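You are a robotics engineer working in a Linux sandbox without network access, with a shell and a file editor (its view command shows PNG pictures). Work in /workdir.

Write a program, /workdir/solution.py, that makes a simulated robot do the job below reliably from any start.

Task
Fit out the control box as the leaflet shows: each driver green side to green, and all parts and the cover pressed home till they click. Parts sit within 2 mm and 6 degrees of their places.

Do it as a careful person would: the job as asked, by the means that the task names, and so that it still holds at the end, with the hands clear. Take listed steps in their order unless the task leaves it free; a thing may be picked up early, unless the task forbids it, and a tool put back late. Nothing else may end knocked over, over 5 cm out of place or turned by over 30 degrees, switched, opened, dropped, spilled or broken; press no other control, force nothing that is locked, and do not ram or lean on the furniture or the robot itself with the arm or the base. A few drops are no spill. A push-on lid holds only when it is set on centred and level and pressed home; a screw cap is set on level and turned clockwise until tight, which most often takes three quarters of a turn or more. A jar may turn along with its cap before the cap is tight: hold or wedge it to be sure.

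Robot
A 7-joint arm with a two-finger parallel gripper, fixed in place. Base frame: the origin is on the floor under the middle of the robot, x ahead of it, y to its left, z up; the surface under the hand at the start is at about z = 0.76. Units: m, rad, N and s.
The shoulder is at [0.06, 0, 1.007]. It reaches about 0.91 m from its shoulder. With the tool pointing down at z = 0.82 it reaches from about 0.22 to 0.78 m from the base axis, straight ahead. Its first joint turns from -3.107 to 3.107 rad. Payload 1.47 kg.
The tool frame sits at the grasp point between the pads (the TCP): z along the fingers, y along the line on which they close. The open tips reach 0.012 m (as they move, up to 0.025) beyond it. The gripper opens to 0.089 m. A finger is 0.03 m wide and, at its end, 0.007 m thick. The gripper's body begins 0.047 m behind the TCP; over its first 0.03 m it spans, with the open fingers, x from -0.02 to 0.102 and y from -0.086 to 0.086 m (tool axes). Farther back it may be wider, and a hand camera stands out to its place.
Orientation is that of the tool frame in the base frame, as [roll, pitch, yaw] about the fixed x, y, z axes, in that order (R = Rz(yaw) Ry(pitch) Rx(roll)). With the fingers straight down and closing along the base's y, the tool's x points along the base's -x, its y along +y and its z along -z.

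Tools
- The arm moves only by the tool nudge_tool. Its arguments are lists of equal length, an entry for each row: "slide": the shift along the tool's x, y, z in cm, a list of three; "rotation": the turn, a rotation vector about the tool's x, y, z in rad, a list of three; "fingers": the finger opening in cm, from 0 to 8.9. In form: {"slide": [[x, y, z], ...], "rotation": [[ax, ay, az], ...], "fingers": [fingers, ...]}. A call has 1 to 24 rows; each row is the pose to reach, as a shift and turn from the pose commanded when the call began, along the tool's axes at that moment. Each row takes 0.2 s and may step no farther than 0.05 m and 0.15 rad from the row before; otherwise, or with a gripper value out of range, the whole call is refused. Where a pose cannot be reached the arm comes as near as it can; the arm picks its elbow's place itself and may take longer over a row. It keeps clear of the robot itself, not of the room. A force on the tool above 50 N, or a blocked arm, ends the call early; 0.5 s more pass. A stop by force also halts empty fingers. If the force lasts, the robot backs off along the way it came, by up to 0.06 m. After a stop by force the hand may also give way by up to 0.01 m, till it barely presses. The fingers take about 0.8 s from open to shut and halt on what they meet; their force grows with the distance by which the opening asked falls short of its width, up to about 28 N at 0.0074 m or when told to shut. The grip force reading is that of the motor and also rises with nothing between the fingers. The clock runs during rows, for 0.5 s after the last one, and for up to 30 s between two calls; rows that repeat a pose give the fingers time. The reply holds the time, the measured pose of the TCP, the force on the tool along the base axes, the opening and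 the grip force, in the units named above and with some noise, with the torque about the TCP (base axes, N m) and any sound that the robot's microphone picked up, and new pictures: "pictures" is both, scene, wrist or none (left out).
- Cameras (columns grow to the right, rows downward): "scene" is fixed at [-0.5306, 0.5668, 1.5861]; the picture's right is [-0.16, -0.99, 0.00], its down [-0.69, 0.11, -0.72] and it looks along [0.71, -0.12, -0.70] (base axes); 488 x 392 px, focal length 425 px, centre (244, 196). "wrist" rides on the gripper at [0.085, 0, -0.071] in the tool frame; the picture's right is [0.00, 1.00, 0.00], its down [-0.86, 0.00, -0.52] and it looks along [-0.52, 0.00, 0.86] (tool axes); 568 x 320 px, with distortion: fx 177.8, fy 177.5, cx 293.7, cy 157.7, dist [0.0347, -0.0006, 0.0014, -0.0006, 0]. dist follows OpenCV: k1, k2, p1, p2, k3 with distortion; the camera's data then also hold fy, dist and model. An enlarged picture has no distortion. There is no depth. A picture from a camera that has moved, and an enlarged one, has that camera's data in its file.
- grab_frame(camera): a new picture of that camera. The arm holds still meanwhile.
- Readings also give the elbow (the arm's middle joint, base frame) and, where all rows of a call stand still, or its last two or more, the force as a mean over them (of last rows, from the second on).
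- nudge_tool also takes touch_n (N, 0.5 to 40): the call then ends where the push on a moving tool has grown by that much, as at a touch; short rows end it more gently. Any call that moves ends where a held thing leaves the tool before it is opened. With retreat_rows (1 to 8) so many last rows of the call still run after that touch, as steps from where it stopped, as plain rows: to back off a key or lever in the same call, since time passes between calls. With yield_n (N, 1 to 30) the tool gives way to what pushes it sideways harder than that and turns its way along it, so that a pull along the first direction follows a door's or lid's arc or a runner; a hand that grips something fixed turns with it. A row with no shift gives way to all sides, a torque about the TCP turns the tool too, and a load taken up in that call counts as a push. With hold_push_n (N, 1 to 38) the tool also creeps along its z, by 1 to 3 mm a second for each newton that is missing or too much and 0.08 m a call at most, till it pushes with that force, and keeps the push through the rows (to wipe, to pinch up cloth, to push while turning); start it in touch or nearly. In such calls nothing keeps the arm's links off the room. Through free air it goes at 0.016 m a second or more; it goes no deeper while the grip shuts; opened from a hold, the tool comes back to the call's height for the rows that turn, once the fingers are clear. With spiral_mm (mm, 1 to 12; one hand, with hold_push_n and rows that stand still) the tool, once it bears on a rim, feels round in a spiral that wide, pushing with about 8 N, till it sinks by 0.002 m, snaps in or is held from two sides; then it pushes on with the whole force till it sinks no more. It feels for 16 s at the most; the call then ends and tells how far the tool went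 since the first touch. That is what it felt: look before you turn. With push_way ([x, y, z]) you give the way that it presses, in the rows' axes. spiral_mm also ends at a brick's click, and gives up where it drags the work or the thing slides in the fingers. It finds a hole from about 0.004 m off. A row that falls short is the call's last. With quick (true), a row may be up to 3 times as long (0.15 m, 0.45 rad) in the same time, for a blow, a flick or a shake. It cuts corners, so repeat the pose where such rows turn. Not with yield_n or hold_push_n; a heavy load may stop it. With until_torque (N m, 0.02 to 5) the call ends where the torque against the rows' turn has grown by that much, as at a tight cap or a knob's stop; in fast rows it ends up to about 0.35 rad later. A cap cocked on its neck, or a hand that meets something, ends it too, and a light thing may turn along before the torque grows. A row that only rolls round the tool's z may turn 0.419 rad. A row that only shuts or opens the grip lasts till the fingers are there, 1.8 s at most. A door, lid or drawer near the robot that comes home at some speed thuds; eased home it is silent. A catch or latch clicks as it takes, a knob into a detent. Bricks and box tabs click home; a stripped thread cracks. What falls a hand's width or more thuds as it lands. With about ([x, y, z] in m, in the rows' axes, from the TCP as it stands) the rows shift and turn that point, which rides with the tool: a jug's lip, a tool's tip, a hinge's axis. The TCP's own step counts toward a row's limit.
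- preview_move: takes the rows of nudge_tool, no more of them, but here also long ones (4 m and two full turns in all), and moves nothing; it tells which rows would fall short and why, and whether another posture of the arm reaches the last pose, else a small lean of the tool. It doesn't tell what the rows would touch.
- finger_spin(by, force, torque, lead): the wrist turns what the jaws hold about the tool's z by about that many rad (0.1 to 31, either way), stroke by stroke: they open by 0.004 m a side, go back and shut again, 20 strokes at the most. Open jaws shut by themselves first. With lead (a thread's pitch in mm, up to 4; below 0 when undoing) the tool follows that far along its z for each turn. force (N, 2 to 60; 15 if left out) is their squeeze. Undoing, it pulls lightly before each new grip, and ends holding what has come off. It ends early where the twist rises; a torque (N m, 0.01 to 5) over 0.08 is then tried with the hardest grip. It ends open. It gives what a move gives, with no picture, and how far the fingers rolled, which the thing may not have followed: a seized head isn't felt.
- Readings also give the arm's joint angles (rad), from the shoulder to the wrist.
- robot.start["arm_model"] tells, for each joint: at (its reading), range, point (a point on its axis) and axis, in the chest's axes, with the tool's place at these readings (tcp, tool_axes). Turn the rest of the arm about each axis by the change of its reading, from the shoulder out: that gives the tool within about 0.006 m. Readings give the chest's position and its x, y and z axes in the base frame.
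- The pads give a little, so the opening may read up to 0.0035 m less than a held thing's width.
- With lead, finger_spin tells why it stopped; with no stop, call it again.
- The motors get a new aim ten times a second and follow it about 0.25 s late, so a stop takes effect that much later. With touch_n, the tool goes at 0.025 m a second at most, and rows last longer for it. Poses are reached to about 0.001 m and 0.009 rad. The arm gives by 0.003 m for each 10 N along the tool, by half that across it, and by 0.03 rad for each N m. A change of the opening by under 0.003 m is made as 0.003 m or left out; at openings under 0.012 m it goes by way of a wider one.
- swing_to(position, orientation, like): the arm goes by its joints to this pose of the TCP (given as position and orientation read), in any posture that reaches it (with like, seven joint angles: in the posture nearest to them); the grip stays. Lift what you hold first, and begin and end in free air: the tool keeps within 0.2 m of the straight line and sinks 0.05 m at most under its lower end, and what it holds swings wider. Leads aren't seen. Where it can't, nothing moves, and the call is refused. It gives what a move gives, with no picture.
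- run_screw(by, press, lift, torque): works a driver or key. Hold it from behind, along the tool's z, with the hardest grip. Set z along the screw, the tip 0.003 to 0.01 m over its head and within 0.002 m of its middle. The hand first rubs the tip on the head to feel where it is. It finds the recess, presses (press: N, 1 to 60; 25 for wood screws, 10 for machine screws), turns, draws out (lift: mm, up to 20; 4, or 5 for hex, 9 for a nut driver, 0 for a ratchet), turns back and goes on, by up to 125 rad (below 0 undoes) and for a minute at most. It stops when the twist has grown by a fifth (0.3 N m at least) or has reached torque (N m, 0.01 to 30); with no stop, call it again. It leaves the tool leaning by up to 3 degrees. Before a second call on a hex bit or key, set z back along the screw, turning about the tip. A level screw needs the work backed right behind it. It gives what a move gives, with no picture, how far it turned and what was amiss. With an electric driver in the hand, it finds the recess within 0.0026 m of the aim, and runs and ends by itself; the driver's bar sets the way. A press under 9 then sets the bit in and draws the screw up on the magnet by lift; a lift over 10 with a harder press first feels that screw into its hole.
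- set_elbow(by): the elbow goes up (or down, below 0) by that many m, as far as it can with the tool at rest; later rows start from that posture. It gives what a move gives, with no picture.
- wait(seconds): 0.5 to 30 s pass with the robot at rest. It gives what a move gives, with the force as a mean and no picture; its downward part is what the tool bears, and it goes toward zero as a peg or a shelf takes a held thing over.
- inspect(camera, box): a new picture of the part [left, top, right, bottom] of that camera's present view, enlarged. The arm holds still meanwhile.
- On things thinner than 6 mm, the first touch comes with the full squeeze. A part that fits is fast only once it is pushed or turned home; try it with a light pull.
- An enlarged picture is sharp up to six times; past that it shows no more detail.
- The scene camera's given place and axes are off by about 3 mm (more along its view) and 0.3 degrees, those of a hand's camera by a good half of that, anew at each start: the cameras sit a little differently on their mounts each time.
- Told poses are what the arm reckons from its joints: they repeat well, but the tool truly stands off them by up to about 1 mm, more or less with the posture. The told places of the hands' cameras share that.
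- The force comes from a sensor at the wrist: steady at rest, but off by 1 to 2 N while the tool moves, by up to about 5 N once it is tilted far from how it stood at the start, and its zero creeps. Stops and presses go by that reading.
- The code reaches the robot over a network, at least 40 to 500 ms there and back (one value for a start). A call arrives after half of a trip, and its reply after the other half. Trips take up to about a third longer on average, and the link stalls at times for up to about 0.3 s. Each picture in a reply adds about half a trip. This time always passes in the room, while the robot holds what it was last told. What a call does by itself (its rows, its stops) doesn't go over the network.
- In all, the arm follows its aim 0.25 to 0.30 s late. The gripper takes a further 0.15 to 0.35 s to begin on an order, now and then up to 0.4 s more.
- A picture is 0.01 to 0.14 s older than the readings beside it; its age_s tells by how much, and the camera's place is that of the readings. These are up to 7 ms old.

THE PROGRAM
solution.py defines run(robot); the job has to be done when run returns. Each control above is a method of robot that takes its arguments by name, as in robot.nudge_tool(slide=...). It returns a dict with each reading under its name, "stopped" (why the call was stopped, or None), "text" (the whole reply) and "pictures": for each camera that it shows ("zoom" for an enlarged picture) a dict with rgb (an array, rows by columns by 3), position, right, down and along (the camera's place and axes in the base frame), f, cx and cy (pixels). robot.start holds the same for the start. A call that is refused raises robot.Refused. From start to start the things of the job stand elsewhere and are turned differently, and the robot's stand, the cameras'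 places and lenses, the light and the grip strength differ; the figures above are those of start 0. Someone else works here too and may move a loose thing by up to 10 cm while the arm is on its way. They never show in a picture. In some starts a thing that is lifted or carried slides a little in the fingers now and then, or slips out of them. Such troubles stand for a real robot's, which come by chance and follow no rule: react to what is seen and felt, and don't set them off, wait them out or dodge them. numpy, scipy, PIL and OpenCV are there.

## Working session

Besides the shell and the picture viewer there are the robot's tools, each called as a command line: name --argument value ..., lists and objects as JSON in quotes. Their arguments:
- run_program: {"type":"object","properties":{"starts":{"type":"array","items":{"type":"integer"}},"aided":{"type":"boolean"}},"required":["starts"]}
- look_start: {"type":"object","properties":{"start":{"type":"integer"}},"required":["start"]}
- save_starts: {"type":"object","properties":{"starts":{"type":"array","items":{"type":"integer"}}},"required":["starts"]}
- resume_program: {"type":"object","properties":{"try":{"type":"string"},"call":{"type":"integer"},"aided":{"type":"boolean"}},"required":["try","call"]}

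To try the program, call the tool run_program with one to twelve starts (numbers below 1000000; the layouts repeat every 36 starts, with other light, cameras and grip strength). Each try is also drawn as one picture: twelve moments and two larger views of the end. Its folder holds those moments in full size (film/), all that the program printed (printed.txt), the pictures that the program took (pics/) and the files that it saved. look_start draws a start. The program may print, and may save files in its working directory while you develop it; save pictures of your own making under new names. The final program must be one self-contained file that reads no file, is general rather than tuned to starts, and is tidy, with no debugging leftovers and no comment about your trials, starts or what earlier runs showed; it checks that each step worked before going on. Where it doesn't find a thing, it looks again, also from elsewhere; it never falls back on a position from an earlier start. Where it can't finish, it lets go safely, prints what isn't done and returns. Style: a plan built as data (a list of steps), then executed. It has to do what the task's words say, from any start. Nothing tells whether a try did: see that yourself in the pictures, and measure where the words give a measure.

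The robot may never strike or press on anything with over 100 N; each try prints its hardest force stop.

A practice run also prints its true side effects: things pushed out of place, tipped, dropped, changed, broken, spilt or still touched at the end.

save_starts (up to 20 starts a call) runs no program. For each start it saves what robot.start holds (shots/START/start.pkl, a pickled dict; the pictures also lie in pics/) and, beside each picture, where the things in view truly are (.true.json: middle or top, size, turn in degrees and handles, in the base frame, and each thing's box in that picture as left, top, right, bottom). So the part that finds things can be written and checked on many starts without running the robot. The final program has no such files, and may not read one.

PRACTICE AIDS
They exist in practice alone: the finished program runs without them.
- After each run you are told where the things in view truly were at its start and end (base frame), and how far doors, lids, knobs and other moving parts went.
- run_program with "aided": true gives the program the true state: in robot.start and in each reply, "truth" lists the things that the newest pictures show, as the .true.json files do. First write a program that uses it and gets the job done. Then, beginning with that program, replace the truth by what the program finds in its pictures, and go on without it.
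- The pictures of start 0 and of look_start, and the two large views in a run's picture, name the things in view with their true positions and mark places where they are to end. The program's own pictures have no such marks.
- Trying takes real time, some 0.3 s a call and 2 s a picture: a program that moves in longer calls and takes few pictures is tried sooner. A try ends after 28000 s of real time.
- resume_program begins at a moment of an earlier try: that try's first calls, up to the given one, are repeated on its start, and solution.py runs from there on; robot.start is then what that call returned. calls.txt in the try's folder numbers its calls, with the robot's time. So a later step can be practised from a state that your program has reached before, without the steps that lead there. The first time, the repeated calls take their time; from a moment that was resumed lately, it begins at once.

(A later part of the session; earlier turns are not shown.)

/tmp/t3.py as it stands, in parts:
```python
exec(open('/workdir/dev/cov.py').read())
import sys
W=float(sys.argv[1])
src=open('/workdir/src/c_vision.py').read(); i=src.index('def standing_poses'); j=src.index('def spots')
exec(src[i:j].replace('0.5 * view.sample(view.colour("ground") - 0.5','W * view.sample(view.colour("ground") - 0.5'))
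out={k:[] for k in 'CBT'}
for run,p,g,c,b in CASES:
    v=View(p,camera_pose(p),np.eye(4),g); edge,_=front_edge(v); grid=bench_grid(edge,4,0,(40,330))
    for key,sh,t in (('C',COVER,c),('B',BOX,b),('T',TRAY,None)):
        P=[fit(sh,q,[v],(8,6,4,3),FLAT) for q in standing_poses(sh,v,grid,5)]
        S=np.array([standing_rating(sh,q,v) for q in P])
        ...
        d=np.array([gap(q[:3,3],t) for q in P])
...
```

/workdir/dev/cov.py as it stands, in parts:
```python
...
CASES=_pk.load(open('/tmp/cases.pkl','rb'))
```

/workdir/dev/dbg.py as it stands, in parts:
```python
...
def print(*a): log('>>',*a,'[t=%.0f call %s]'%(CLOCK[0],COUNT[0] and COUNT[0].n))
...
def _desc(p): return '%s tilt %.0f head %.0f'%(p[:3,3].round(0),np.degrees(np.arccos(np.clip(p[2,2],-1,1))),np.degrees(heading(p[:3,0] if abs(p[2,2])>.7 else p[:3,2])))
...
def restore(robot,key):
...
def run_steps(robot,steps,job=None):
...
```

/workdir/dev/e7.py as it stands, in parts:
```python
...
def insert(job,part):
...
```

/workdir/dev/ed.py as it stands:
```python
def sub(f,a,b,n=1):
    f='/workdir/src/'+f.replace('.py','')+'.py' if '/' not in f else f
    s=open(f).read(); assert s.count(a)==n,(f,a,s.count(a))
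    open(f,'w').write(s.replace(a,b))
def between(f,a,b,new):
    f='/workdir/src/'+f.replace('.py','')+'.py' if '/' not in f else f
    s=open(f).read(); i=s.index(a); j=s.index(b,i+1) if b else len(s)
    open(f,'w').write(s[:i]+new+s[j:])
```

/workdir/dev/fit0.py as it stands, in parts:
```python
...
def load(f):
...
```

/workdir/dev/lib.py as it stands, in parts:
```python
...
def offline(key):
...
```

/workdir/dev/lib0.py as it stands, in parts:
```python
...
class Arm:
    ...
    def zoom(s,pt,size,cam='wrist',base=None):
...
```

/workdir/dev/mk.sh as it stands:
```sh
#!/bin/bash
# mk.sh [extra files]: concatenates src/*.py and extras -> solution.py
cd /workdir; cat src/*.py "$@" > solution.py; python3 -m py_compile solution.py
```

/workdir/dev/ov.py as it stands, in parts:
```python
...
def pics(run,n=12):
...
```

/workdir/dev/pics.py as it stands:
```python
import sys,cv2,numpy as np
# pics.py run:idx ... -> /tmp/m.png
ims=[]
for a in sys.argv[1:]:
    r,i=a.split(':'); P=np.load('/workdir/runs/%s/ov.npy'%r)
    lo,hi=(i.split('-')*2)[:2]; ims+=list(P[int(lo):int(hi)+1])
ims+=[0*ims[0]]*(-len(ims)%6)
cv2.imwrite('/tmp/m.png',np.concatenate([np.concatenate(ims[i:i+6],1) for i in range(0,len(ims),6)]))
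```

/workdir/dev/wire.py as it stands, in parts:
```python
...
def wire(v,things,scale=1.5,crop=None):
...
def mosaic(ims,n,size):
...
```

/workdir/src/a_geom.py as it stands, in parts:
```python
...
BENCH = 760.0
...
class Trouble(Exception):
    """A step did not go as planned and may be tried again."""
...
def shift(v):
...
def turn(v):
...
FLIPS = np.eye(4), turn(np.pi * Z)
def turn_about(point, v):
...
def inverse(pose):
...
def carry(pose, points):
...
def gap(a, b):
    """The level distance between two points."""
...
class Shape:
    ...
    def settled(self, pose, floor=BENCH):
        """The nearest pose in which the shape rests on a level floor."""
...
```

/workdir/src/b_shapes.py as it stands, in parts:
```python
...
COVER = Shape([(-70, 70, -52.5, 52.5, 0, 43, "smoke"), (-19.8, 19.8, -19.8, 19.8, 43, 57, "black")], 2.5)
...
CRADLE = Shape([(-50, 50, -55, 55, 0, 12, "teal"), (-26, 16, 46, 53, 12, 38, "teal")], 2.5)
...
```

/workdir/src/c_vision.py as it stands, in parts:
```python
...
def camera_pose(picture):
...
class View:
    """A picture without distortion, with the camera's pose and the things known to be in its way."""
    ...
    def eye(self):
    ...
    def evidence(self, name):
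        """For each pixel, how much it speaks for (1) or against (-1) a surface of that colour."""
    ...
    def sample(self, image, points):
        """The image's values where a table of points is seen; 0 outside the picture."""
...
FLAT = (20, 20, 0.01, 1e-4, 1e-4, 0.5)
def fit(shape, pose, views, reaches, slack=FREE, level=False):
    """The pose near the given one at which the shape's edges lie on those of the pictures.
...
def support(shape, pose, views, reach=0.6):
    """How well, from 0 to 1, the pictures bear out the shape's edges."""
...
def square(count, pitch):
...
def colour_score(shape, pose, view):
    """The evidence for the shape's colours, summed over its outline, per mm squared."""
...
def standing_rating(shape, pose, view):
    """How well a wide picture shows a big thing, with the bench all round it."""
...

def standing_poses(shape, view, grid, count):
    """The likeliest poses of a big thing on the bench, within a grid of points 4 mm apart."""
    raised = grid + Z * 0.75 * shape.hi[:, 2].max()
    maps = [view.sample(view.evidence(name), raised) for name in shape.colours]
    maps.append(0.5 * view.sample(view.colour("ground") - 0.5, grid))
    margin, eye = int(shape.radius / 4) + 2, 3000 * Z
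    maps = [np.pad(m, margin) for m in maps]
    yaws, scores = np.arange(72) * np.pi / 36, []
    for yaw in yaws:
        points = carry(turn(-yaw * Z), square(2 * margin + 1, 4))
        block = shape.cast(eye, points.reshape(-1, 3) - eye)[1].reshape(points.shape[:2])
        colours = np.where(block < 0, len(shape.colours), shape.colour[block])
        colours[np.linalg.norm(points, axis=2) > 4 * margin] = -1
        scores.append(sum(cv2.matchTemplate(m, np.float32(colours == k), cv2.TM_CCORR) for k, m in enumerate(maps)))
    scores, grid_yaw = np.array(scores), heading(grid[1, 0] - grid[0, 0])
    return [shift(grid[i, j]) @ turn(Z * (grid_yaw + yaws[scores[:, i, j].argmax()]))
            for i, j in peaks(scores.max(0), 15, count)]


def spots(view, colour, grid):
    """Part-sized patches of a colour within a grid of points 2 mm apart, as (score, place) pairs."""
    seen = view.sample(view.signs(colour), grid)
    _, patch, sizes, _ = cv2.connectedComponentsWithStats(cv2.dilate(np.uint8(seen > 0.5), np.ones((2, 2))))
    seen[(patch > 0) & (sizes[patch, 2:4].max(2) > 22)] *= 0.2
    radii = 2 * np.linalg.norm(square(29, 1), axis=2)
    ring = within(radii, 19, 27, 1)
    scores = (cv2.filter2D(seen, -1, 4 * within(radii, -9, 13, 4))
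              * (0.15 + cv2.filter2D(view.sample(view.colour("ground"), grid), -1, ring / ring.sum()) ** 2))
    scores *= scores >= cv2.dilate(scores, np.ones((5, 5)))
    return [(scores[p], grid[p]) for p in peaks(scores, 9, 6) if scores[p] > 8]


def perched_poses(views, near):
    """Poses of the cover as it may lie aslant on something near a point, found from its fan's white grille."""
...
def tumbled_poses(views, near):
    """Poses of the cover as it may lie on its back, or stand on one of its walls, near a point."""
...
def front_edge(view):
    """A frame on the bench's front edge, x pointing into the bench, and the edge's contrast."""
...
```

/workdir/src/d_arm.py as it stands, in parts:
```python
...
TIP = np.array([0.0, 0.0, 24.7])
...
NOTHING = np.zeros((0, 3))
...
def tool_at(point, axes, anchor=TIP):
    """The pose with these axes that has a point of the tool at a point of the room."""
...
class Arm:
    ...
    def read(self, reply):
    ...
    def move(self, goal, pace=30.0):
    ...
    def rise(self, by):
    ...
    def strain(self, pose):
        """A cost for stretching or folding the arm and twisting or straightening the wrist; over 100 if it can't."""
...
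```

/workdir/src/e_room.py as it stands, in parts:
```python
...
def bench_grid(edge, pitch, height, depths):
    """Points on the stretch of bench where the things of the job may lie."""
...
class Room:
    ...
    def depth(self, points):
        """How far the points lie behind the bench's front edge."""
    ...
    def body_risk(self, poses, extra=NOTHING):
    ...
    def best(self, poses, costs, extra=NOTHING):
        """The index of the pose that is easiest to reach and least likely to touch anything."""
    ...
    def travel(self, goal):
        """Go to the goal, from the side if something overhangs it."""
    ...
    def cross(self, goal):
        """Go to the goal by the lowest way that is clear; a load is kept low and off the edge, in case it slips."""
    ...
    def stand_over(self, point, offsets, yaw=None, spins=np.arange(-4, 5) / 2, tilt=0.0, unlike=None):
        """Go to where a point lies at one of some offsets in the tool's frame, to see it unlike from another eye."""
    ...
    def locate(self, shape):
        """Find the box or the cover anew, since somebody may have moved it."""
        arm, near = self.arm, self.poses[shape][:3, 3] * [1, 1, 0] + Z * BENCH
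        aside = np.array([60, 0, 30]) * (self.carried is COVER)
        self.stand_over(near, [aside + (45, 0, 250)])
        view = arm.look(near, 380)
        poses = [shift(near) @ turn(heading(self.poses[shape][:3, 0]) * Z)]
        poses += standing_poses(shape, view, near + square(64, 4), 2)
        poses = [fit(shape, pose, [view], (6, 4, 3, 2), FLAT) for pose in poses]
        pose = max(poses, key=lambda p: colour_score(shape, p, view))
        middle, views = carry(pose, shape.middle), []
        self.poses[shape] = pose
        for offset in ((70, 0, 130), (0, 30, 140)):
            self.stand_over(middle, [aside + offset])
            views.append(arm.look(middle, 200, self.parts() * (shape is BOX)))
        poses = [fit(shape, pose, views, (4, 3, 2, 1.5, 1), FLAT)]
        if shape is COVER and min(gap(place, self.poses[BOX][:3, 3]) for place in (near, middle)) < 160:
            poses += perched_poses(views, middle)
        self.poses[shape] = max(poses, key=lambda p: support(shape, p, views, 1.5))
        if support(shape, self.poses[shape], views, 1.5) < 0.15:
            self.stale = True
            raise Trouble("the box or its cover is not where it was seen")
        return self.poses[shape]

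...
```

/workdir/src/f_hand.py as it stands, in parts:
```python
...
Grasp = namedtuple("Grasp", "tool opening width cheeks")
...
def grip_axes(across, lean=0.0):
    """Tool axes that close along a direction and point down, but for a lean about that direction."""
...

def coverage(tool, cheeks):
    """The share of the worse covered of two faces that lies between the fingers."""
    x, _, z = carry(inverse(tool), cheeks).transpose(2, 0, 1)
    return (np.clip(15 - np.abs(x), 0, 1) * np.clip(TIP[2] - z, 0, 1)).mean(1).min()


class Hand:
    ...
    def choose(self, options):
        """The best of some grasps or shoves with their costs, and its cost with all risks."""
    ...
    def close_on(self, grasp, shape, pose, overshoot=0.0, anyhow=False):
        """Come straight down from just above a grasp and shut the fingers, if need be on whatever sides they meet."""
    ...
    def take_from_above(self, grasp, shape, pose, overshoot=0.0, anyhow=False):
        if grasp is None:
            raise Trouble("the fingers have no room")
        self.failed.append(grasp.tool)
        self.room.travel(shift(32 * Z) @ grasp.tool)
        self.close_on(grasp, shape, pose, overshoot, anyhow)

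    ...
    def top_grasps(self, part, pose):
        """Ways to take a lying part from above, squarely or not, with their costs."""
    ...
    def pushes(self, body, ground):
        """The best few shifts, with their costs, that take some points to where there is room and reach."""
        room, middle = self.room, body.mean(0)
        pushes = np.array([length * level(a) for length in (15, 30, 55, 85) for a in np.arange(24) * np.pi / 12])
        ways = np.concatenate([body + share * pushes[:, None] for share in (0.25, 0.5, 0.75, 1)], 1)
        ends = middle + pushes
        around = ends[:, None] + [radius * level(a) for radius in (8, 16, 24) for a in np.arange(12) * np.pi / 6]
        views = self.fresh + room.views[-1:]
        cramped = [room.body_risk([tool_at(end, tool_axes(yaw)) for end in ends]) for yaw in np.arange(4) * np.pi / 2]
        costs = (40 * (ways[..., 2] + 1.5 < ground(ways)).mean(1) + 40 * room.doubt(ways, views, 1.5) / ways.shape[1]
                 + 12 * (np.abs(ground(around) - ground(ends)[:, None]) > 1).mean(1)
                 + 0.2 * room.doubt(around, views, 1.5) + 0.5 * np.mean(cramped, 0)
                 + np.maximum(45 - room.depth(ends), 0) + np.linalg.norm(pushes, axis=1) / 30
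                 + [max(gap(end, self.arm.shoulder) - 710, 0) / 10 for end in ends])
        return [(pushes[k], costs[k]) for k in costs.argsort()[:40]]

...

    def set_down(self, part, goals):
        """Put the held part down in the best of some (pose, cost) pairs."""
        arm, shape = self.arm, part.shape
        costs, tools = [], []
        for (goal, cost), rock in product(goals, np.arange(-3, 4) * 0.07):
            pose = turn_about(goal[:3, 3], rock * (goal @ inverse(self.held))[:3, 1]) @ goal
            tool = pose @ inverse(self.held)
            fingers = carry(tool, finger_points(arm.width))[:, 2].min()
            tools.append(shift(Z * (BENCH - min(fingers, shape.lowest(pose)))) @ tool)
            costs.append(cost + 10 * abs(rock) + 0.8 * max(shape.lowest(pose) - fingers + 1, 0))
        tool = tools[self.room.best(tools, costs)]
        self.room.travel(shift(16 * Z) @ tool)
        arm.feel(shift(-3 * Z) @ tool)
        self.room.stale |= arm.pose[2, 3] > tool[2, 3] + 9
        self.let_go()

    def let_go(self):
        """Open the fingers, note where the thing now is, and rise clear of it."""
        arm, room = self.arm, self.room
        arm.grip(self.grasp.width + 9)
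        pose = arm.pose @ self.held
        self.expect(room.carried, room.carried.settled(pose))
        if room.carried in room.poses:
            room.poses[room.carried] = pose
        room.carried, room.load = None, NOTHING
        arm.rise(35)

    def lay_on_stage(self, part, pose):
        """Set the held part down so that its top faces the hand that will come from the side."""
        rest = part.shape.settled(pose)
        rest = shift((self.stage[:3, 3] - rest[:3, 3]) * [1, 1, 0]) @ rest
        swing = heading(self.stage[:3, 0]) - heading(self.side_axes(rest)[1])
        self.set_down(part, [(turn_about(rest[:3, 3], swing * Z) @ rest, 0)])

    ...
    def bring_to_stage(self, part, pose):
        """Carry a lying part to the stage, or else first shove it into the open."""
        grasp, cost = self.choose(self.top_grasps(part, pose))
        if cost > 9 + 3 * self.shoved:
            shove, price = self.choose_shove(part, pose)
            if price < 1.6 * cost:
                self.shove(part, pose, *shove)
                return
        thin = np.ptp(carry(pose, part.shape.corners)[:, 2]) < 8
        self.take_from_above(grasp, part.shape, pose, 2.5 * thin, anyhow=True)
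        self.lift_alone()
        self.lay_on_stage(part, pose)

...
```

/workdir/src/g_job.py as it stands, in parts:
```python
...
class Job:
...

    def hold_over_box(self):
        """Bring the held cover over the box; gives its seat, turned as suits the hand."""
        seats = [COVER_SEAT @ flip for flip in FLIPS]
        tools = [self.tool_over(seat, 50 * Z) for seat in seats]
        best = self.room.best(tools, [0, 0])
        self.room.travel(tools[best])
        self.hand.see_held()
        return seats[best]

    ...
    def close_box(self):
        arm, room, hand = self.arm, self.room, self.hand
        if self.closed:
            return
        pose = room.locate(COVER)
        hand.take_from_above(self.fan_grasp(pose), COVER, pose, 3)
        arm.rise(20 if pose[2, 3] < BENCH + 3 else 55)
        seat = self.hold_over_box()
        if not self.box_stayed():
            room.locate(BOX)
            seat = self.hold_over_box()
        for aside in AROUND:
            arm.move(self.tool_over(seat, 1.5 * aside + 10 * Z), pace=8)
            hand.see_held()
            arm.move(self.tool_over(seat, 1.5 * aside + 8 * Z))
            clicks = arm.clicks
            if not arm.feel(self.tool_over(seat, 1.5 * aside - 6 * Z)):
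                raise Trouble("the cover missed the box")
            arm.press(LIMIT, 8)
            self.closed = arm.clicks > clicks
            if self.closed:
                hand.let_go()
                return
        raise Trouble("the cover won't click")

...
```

View /tmp/m.png

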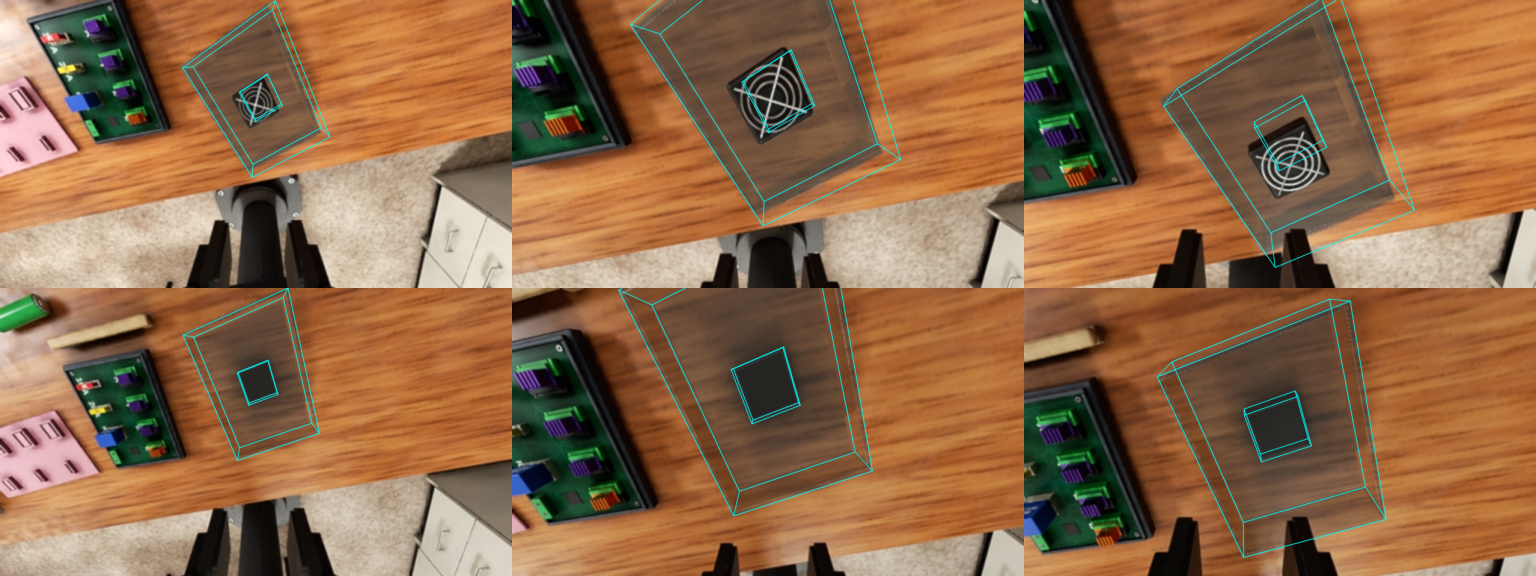

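```bash
cd /workdir && grep -h "located" runs/0[345]*/log.txt runs/06*/log.txt | grep -v "0.774" | sed 's/.*sup //' | cut -c1-4 | sort -n | head -12 | tr '\n' ' '; python - <<'E'
import sys; sys.path.insert(0,'dev')
from ed import *
sub('e_room','''        middle, views = carry(pose, shape.middle), []
        self.poses[shape] = pose
        for offset in ((70, 0, 130), (0, 30, 140)):
            self.stand_over(middle, [aside + offset])
''','''        middle, views = carry(pose, shape.middle), []
        self.poses[shape] = pose
        aside += (0, 0, 40 * (shape is COVER and support(shape, pose, [view], 2) < 0.28))
        for offset in ((70, 0, 130), (0, 30, 140)):
            self.stand_over(middle, [aside + offset])
''')
sub('e_room','''            poses += perched_poses(views, middle)
''','''            poses += perched_poses(views, middle)
        if shape is COVER and max(support(shape, p, views, 1.5) for p in poses) < 0.28:
            poses += tumbled_poses(views, middle)
''')
sub('f_hand','''    def set_down(self, part, goals):
        """Put the held part down in the best of some (pose, cost) pairs."""
        arm, shape = self.arm, part.shape
''','''    def set_down(self, goals):
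        """Put the held thing down in the best of some (pose, cost) pairs."""
        arm, shape = self.arm, self.room.carried
''')
sub('f_hand','''costs.append(cost + 10 * abs(rock) + 0.8''','''costs.append(cost + 0.6 * shape.radius * abs(rock) + 0.8''')
sub('f_hand','self.set_down(part, [','self.set_down([',2)
sub('f_hand','''        """Open the fingers, note where the thing now is, and rise clear of it."""''','''        """Open the fingers, note where the thing now is, and draw clear of it."""''')
sub('f_hand','''        room.carried, room.load = None, NOTHING
        arm.rise(35)
''','''        away = -50 * arm.pose[:3, 2] if room.carried is COVER else 35 * Z
        room.carried, room.load = None, NOTHING
        arm.move(shift(away) @ arm.aim, pace=15)
''')
sub('f_hand','''        """Carry a lying part to the stage, or else first shove it into the open."""
        grasp, cost = self.choose(self.top_grasps(part, pose))
''','''        """Carry a lying part to the stage, or else first shove it into the open and off the bench's edge."""
        grasp, cost = self.choose(self.top_grasps(part, pose))
        cost += np.interp(self.room.depth(pose[:3, 3]), (30, 50, 58), (14, 9, 0))
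''')
sub('f_hand','''+ np.maximum(45 - room.depth(ends), 0) + np''','''+ np.interp(room.depth(ends), (0, 45, 85), (53, 8, 0)) + np''')
sub('g_job','''    def hold_over_box(self):''','''    def tumbled_grasps(self, pose):
        """Ways to take a tumbled cover, aslant by half a right angle: on its back by a wall, else by its fan."""
        for quarter, sign, flip in product(range(4), (1, -1), FLIPS):
            side, axes = pose @ turn(quarter * np.pi / 2 * Z), grip_axes(Y, sign * np.pi / 4)
            corner, width = 46.5 * Z, 40
            if pose[2, 2] < -0.7:
                corner, axes, width = np.array([0, (51.2, 68.7)[quarter % 2], 20]), turn(np.pi * Y) @ axes, 2.5
            tool = side @ tool_at(corner, axes, TIP + 15 * sign * X)
            cheeks = carry(tool, [[TIP + 12 * sign * X - 3 * Z + way * width / 2 * Y] for way in (1, -1)])
            if tool[2, 2] < -0.55:
                yield Grasp(tool @ flip, width + 18, width, cheeks), 8 * (width < 40 and quarter % 2 == 0)

    def turn_cover(self, pose):
        """Give a tumbled cover a quarter turn toward upright."""
        arm, room, hand = self.arm, self.room, self.hand
        grasps, costs = zip(*self.tumbled_grasps(pose))
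        hand.take_from_above(grasps[room.best([grasp.tool for grasp in grasps], costs)], COVER, pose)
        arm.rise(50)
        middle, across = carry(pose, COVER.middle), arm.pose[:3, 1]
        turned = turn_about(middle, np.pi / 2 * across * np.sign(np.cross(across, Z) @ arm.pose[:3, 2])) @ pose
        turned = COVER.settled(turned)
        hand.set_down([(shift(step) @ turn_about(middle, swing * Z) @ turned,
                        abs(swing) + gap(step, 0) / 25 + max(110 - room.depth(middle + step), 0) / 5)
                       for step, swing in product(square(5, 35).reshape(-1, 3), np.arange(-3, 4) * 0.5)])

    def hold_over_box(self):''')
sub('g_job','''        pose = room.locate(COVER)
        hand.take''','''        for _ in range(6):
            pose = room.locate(COVER)
            if pose[2, 2] > 0.7:
                break
            self.turn_cover(pose)
        else:
            raise Trouble("the cover won't stay upright")
        hand.take''')
E
cat > /tmp/t6.py <<'E'
exec(open('/workdir/dev/wire.py').read())
job=offline('36140_861'); room,hand,arm=job.room,job.hand,job.arm
d=[d for d in load('061_start219') if d['kind']=='locate'][1]
V=d['views']; P=tumbled_poses(V[1:],carry(d['result'],COVER.middle)); pose=max(P,key=lambda q:support(COVER,q,V[1:],1.5))
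for stage in range(2):
    room.poses[COVER]=pose
    G=list(job.tumbled_grasps(pose))
    for g,c in G: print(carry(g.tool,TIP).round(0),g.tool[:3,2].round(2),g.tool[:3,0].round(2),c,'cov %.2f'%coverage(g.tool,g.cheeks),'strain %.1f risk %.1f'%(arm.strain(g.tool),room.body_risk([g.tool])[0]))
    g=G[room.best([g.tool for g,_ in G],[c for _,c in G])][0]; tool=g.tool
    middle, across = carry(pose, COVER.middle), tool[:3, 1]
    turned = turn_about(middle, np.pi / 2 * across * np.sign(np.cross(across, Z) @ tool[:3, 2])) @ pose
    t2=turned@inverse(pose)@tool
    print('turned z',turned[:3,2].round(2),'tool z',t2[:3,2].round(2)); pose=COVER.settled(turned); print(_desc(pose))
E
python /tmp/t6.py
```

```text
0.17 0.18 0.18 0.35 0.35 0.35 0.36 0.37 0.37 0.38 0.38 0.38 [ 675. -176.  808.] [-0.7  -0.1  -0.71] [ 0.7   0.1  -0.71] 8 cov 1.00 strain 12236.1 risk 6.0
[ 675. -176.  808.] [-0.7  -0.1  -0.71] [-0.7  -0.1   0.71] 8 cov 1.00 strain 12240.0 risk 6.0
[ 696. -173.  808.] [ 0.7   0.1  -0.71] [0.7  0.1  0.71] 8 cov 1.00 strain 0.1 risk 0.0
[ 696. -173.  808.] [ 0.7   0.1  -0.71] [-0.7  -0.1  -0.71] 8 cov 1.00 strain 0.3 risk 0.0
[ 609. -123.  808.] [-0.1   0.7  -0.71] [ 0.1  -0.7  -0.71] 0 cov 1.00 strain 0.1 risk 0.0
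[ 609. -123.  808.] [-0.1   0.7  -0.71] [-0.1   0.7   0.71] 0 cov 1.00 strain 0.4 risk 0.0
[ 612. -144.  808.] [ 0.1  -0.7  -0.71] [ 0.1  -0.7   0.71] 0 cov 1.00 strain 0.3 risk 0.0
[ 612. -144.  808.] [ 0.1  -0.7  -0.71] [-0.1   0.7  -0.71] 0 cov 1.00 strain 0.1 risk 0.0
[682. -72. 808.] [ 0.7   0.1  -0.71] [-0.7  -0.1  -0.71] 8 cov 1.00 strain 3.2 risk 0.0
[682. -72. 808.] [ 0.7   0.1  -0.71] [0.7  0.1  0.71] 8 cov 1.00 strain 2.9 risk 0.0
[661. -75. 808.] [-0.7  -0.1  -0.71] [-0.7  -0.1   0.71] 8 cov 1.00 strain 9721.1 risk 28.6
[661. -75. 808.] [-0.7  -0.1  -0.71] [ 0.7   0.1  -0.71] 8 cov 1.00 strain 9716.0 risk 32.6
[ 748. -125.  808.] [ 0.1  -0.7  -0.71] [-0.1   0.7  -0.71] 0 cov 1.00 strain 0.1 risk 3.9
[ 748. -125.  808.] [ 0.1  -0.7  -0.71] [ 0.1  -0.7   0.71] 0 cov 1.00 strain 0.3 risk 0.0
[ 745. -104.  808.] [-0.1   0.7  -0.71] [-0.1   0.7   0.71] 0 cov 1.00 strain 6030.0 risk 0.0
[ 745. -104.  808.] [-0.1   0.7  -0.71] [ 0.1  -0.7  -0.71] 0 cov 1.00 strain 6029.6 risk 0.0
turned z [ 0.14 -0.99 -0.  ] tool z [ 0.1  -0.7  -0.71]
[674. -96. 813.] tilt 90 head -82
[ 682. -152.  802.] [-0.1   0.7  -0.71] [ 0.1  -0.7  -0.71] 0 cov 1.00 strain 2568.0 risk 0.0
[ 682. -152.  802.] [-0.1   0.7  -0.71] [-0.1   0.7   0.71] 0 cov 1.00 strain 2568.3 risk 0.0
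[ 682. -152.  802.] [-0.1   0.7  -0.71] [-0.1   0.7   0.71] 0 cov 1.00 strain 2568.3 risk 0.0
[ 682. -152.  802.] [-0.1   0.7  -0.71] [ 0.1  -0.7  -0.71] 0 cov 1.00 strain 2568.0 risk 0.0Traceback (most recent call last):
  File "/tmp/t6.py", line 9, in <module>
    g=G[room.best([g.tool for g,_ in G],[c for _,c in G])][0]; tool=g.tool
        ~~~~~~~~~^^^^^^^^^^^^^^^^^^^^^^^^^^^^^^^^^^^^^^^^
  File "src", line 1104, in best
NoRoom: out of reach
```

```bash
cd /workdir && python - <<'E'
import sys; sys.path.insert(0,'dev')
from ed import *
sub('f_hand','''        away = -50 * arm.pose[:3, 2] if room.carried is COVER else 35 * Z
        room.carried, room.load = None, NOTHING
        arm.move(shift(away) @ arm.aim, pace=15)
''','''        clear = backed_off(arm.aim, room.carried)
        room.carried, room.load = None, NOTHING
        arm.move(clear, pace=15)
''')
sub('f_hand','''        self.room.travel(shift(32 * Z) @ grasp.tool)
        self.close_on(grasp, shape, pose, overshoot, anyhow)''','''        self.room.travel(backed_off(grasp.tool, shape))
        self.close_on(grasp, shape, pose, overshoot, anyhow)''')
sub('f_hand','''def coverage(''','''def backed_off(tool, shape):
    """The tool's pose just clear of a thing: straight above it, but for the cover back along the fingers."""
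    return tool @ shift(-50 * Z) if shape is COVER else shift(34 * Z) @ tool


def coverage(''')
between('g_job','    def tumbled_grasps','    def hold_over_box','''    def tumbled_grasps(self, pose):
        """Ways to take a tumbled cover, aslant by half a right angle, by a wall or by its fan, with their costs."""
        for quarter, sign, flip in product(range(4), (1, -1), FLIPS):
            side, slant = pose @ turn(quarter * np.pi / 2 * Z), grip_axes(Y, sign * np.pi / 4)
            wall = np.array([0, (51.2, 68.7)[quarter % 2], 20]), turn(np.pi * Y) @ slant, 2.5
            for (corner, axes, width), cost in (wall, 8 * (quarter % 2 == 0) + 30), ((46 * Z, slant, 40), 0):
                tool = side @ tool_at(corner, axes, TIP + 15 * sign * X)
                cheeks = carry(tool, [[TIP + 12 * sign * X - 3 * Z + way * width / 2 * Y] for way in (1, -1)])
                if tool[2, 2] < -0.55:
                    yield Grasp(tool @ flip, width + 18, width, cheeks), cost

    def turn_cover(self, pose):
        """Give a tumbled cover a quarter turn toward upright, or at least set it down where that can be done."""
        arm, room, hand = self.arm, self.room, self.hand
        grasps, costs = zip(*self.tumbled_grasps(pose))
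        hand.take_from_above(grasps[room.best([grasp.tool for grasp in grasps], costs)], COVER, pose)
        arm.rise(50)
        middle, across = carry(pose, COVER.middle), arm.pose[:3, 1]
        turned = turn_about(middle, np.pi / 2 * across * np.sign(np.cross(across, Z) @ arm.pose[:3, 2])) @ pose
        rest, goals = COVER.settled(max(pose, turned, key=lambda p: p[2, 2])), []
        for step, swing in product(square(7, 35).reshape(-1, 3), np.arange(-3, 4) * 0.5):
            goal = shift(step) @ turn_about(middle, swing * Z) @ rest
            following = [arm.strain(grasp.tool) + cost for grasp, cost in self.tumbled_grasps(goal)]
            goals.append((goal, abs(swing) + gap(step, 0) / 25 + max(110 - room.depth(middle + step), 0) / 5
                          + min(following) * (rest[2, 2] < 0.7)))
        hand.set_down(goals)

''')
E
cat > dev/r.py <<'E'
def run(robot): run_steps(robot,[9,10],restore(robot,'36140_828'))
E
bash dev/mk.sh dev/dbg.py dev/r.py
```

```text
(no output)
```

resume_program --try "061_start219" --call 828 --aided true

```text
start 219: the program ran to its end; ended at 2198 s after 137 calls; force stops 1, the hardest at 50 N; side effects: none; picture: runs/062_start219/film.png
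truly, at the start (base frame, m): control box middle [0.672, 0.05, 0.774], turned 178.0 degrees; motor driver middle [0.557, 0.244, 0.767], turned -48.0 degrees; motor driver middle [0.691, 0.317, 0.771], turned 35.0 degrees; motor driver middle [0.736, 0.246, 0.767], turned -122.0 degrees; extruder driver middle [0.771, -0.071, 0.767], turned 107.0 degrees; ten-amp fuse middle [0.688, 0.28, 0.767], turned 48.0 degrees; twenty-amp fuse middle [0.52, -0.004, 0.762], turned 128.0 degrees; bed relay middle [0.558, 0.099, 0.768], turned -37.0 degrees; fan cover middle [0.613, -0.121, 0.789], turned -163.0 degrees
truly, at the end (base frame, m): control box middle [0.672, 0.05, 0.774], turned 178.0 degrees; motor driver middle [0.716, 0.024, 0.792], turned 178.0 degrees; motor driver middle [0.656, 0.026, 0.792], turned 178.0 degrees; motor driver middle [0.686, 0.025, 0.792], turned 178.0 degrees; extruder driver middle [0.626, 0.027, 0.792], turned 178.0 degrees; ten-amp fuse middle [0.718, 0.07, 0.79], turned -2.0 degrees; twenty-amp fuse middle [0.69, 0.071, 0.79], turned 178.0 degrees; bed relay middle [0.657, 0.072, 0.797], turned -2.0 degrees; fan cover middle [0.672, 0.05, 0.806], turned 178.0 degrees; flux brush middle [0.765, 0.04, 0.769], turned -90.0 degrees; test cradle clamp middle [0.85, 0.007, 0.847], turned to 105.0 degrees (shut 0.0, open 105.0); lithium cell middle [0.798, 0.119, 0.769], turned -85.0 degrees; antistatic holder middle [0.643, 0.235, 0.766], turned -86.0 degrees; lithium cell middle [0.861, 0.109, 0.769], turned -85.0 degrees; test cradle middle [0.855, -0.06, 0.776], turned -90.0 degrees; driver board middle [0.805, 0.24, 0.764], turned -82.0 degrees
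truly, parts that move: test cradle clamp turns from 0 (shut) to 105 (open) degrees: 105 at the start, 105 to 105 on the way, 105 at the end; soldering station heat dial turns from 0 (shut) to 180 (open) degrees: 0 at the start, 0 to 0 on the way, 0 at the end; heat gun trigger slides from 0 (shut) to 8 (open) mm: -0 at the start, -0 to -0 on the way, -0 at the end; reflow hot plate start button slides from 0 (shut) to 3 (open) mm: -0 at the start, -0 to -0 on the way, -0 at the end; bench power supply power switch turns from -12 (shut) to 12 (open) degrees: -12 at the start, -12 to -12 on the way, -12 at the end; bench power supply volts dial turns from 0 (shut) to 270 (open) degrees: 0 at the start, 0 to 0 on the way, 0 at the end
```

```bash
cd /workdir; cut -c1-220 runs/062_start219/log.txt; python dev/pics.py 062_start219:0-11
```

```text
>> put on the cover [t=0 call 828]
== ck 48376_828
  located [ 725. -118.  817.] tilt 179 head 8 None sup 0.24 pic 0
   gripped w 0.0 held [ 1.2 68.8 11.4]
  located [ 666. -130.  817.] tilt 180 head 13 ([0.666, -0.13, 0.789], -167.0) sup 0.34 pic 1
   gripped w 2.7 held [  1.1 -68.7  10.5]
>>   the box or its cover is not where it was seen [t=1993 call 869]
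  overhang [623. 573. 891.] None
  overhang [853.  19. 859.] None
   survey
stage [ 578. -440.  760.] head 0.30 edge [492.   0. 760.] cover [ 682. -143.  760.] box [672.  50. 760.] mount [-1.8 -0.1 -0.8]
== ck 48376_896
  located [ 674. -102.  813.] tilt 90 head -106 ([0.666, -0.13, 0.812], 164.0) sup 0.44 pic 2
   gripped w 39.9 held [-48.3   0.1  56.6]
  located [ 666. -131.  760.] tilt 0 head 164 ([0.666, -0.131, 0.789], 164.0) sup 0.44 pic 3
   gripped w 39.9 held [-0.  -0.  68.1]
     STOP stopped in row 7: the held thing left the tool; the commanded pose is  [] tip [669. -30. 883.] F [0.1 1.9 1. ] w 13.299999999999999
     SHORT 82 0.12 q [ 0.04  0.52 -0.12  1.51  0.07  1.1   0.06] twist -0.10 tip [669. -30. 883.] call 926
     carried up to 130 cpu 0.1
>>   stopped in row 7: the held thing left the tool [t=2124 call 926]
== ck 48376_930
  located [ 670. -101.  759.] tilt 2 head -0 ([0.67, -0.101, 0.789], 180.0) sup 0.53 pic 4
   gripped w 39.9 held [-0.6  0.2 69.9]
     carried up to 126 cpu 0.1
   held 0.20 d [0.5 0.  0.2] [-0.1 -0.3  0.3]  pic 5
   box True 0.13 d [ 1.  -0.   0.1] [-0.   0.  -0.1]
   held 0.17 d [ 0. -0. -0.] [ 0.  -0.1  0. ]  pic 6
     early touch 8.4 [ 0.   0.2 -0.6]
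   press (True, np.float64(3.8)) z0 823.5 0.3@3 1.2@5 1.6@8 1.7@11 2.5@13 2.6@16 2.7@18 2.9@21 3.2@23 3.0@26 4.0@29 4.0@32 4.1@34 side 3
>> take the hand away [t=2196 call 964]
== ck 48376_964
>> END cpu 28 rss 355 [(-1, -1), (-1, -1), (-1, -1)] [t=2198 call 965]
```

View /tmp/m.png

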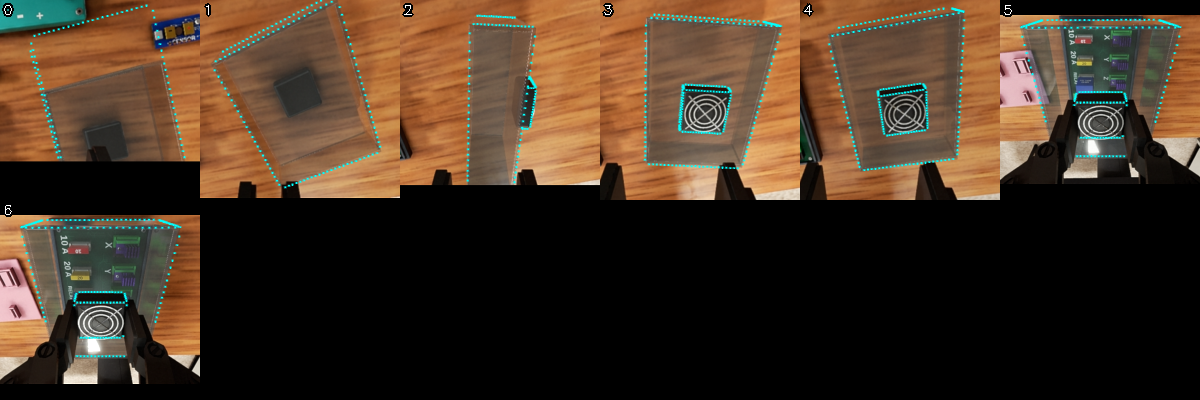

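```bash
cd /workdir; cat > /tmp/t7.py <<'E'
exec(open('/workdir/dev/ov.py').read())
P=pics('062_start219',60); print(len(P))
fs=sorted(glob.glob('/workdir/runs/062_start219/pics/*zoom.png'),key=lambda f:int(f.split('/')[-1].split('_')[0])); print([f.split('/')[-1][:4] for f in fs[:14]])
job=offline('36140_828'); g=job.arm.gain; m=job.arm.mount
V=[View(p,camera_pose(p),m,g) for p in P[:12]]
ims=[wire(v,[]) for v in V]
mosaic(ims,3,(512,288))
E
python /tmp/t7.py
```

```text
37
['896_', '898_', '900_', '915_', '917_', '919_', '933_', '935_', '937_', '944_', '945_', '946_', '947_', '949_']
```

View /tmp/m.png

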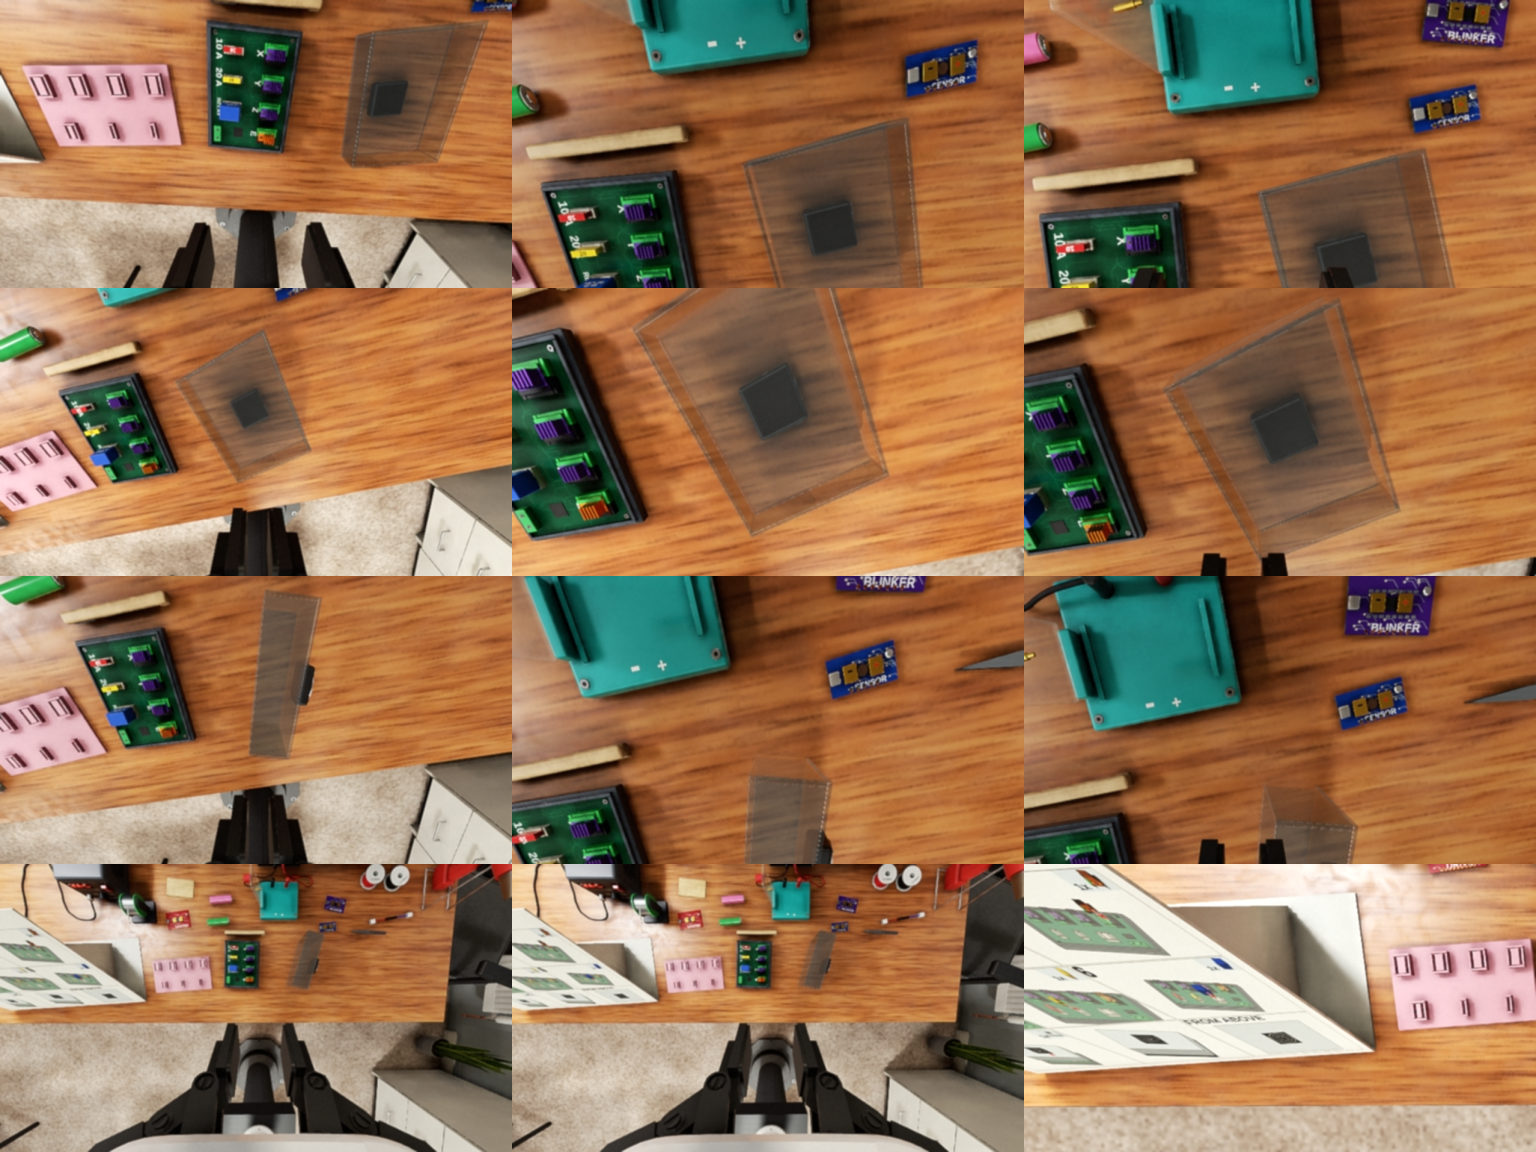

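```bash
cd /workdir && python - <<'E'
import sys; sys.path.insert(0,'dev')
from ed import *
sub('c_vision','''    maps = [view.sample(view.evidence(name), raised) for name in shape.colours]
''','''    maps = [view.sample(view.evidence(name) + 0.8, raised) - 0.8 for name in shape.colours]
''')
sub('c_vision','''    maps = [np.pad(m, margin) for m in maps]
''','''    maps = [np.pad(m, margin, "edge") for m in maps]
''')
sub('e_room','''        arm, near = self.arm, self.poses[shape][:3, 3] * [1, 1, 0] + Z * BENCH
''','''        arm, near = self.arm, carry(self.poses[shape], shape.middle) * [1, 1, 0] + Z * BENCH
''')
sub('e_room','''        if support(shape, self.poses[shape], views, 1.5) < 0.15:
''','''        if support(shape, self.poses[shape], views, 1.5) < (0.15 if self.poses[shape][2, 2] > 0.7 else 0.28):
''')
sub('g_job','turn(np.pi * Y) @ slant, 2.5','turn(np.pi * Y) @ slant, 3.1')
E
cat > /tmp/t7.py <<'E'
exec(open('/workdir/dev/ov.py').read())
P=pics('062_start219',60)
job=offline('36140_828'); g=job.arm.gain; m=job.arm.mount
V=[View(p,camera_pose(p),m,g) for p in P[:12]]; ims=[]
for k,near in ((0,job.room.poses[COVER][:3,3]*[1,1,0]+760*Z),(3,np.array([666,-130,760.])),(6,np.array([666,-130,760.]))):
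  for n in (64,90):
    view=V[k]; shape=COVER
    poses = [shift(near)]+standing_poses(shape, view, near + square(n, 4), 2)
    poses = [fit(shape, pose, [view], (6, 4, 3, 2), FLAT) for pose in poses]
    print(near.round(0),n,[(p[:3,3].round(0),round(float(colour_score(shape,p,view))),round(float(standing_rating(shape,p,view)),2)) for p in poses])
    pose = max(poses, key=lambda p: colour_score(shape, p, view)); ims.append(wire(view,[(COVER,pose)]))
mosaic(ims,2,(512,288))
E
python /tmp/t7.py; cat > /tmp/t8.py <<'E'
exec(open('/workdir/dev/cov.py').read())
src=open('/workdir/old/src_ctx12/c_vision.py').read(); i=src.index('def standing_poses'); j=src.index('def spots')
exec(src[i:j].replace('def standing_poses','def old_poses'))
for run,p,g,c,b in CASES:
    v=View(p,camera_pose(p),np.eye(4),g); edge,_=front_edge(v); grid=bench_grid(edge,4,0,(100,560))
    a,b=standing_poses(CRADLE,v,grid,1)[0],old_poses(CRADLE,v,grid,1)[0]
    if gap(a[:3,3],b[:3,3])>3: print(run,a[:3,3].round(0),b[:3,3].round(0))
E
(python /tmp/t8.py > /tmp/o1 & python /tmp/t3.py 0.5 > /tmp/o2; wait); cat /tmp/o1 /tmp/o2
```

```text
[670.  41. 760.] 64 [(array([673.,  44., 760.]), -7349, -0.07), (array([678., -89., 760.]), 3378, 0.25), (array([613., -85., 760.]), -6398, -0.09)]
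[670.  41. 760.] 90 [(array([673.,  44., 760.]), -7349, -0.07), (array([ 679., -110.,  760.]), 7560, 0.46), (array([ 744., -136.,  760.]), -774, 0.04)]
[ 666. -130.  760.] 64 [(array([ 670., -130.,  760.]), 9190, 0.52), (array([ 668., -128.,  760.]), 9862, 0.66), (array([ 607., -142.,  760.]), -1480, 0.06)]
[ 666. -130.  760.] 90 [(array([ 670., -130.,  760.]), 9190, 0.52), (array([ 668., -128.,  760.]), 9862, 0.66), (array([487., -99., 760.]), -2872, 0.03)]
[ 666. -130.  760.] 64 [(array([ 665., -131.,  760.]), -297, 0.09), (array([ 669., -154.,  760.]), 525, 0.27), (array([644., -93., 760.]), -1494, 0.15)]
[ 666. -130.  760.] 90 [(array([ 665., -131.,  760.]), -297, 0.09), (array([ 669., -154.,  760.]), 525, 0.27), (array([ 603., -134.,  760.]), -2735, 0.03)]
037_start46 [ 692. -660.  760.] [ 940. -104.  760.]
038_start40 [ 888. -112.  760.] [ 896. -112.  760.]
038_start55 [ 888. -204.  760.] [ 892. -204.  760.]
039_start40 [ 888. -112.  760.] [ 896. -112.  760.]
041_start44 [ 888. -156.  760.] [ 892. -156.  760.]
041_start55 [ 888. -204.  760.] [ 892. -204.  760.]
042_start40 [ 888. -112.  760.] [ 896. -112.  760.]
043_start20 [888. -12. 760.] [892. -12. 760.]
045_start56 [892. -12. 760.] [900. -12. 760.]
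048_start127 [ 892. -204.  760.] [ 900. -204.  760.]
050_start112 [ 888. -112.  760.] [ 896. -112.  760.]
050_start127 [ 892. -208.  760.] [ 900. -208.  760.]
056_start63 [676. 497. 760.] [674. 834. 760.]
C ranks [83  0  0  0  0  0  0  0  0  1]
  -1.16 -1.00 9 056_start63 448
  0.48 0.72 0 060_start99 1
  0.50 0.82 0 045_start57 4
  0.51 0.84 0 052_start166 5
  0.52 0.67 0 041_start55 4
B ranks [83  0  0  0  0  0  0  0  0  1]
  -1.12 -1.00 9 056_start63 426
  0.23 0.26 0 052_start108 9
  0.23 0.26 0 050_start108 9
  0.27 0.35 0 037_start0 2
  0.34 0.41 0 042_start42 3
T ranks [84]
  0.00 0.01 0 056_start63 0
  0.13 0.34 0 037_start0 0
  0.17 0.29 0 052_start108 0
  0.17 0.26 0 037_start46 0
  0.17 0.29 0 050_start108 0
```

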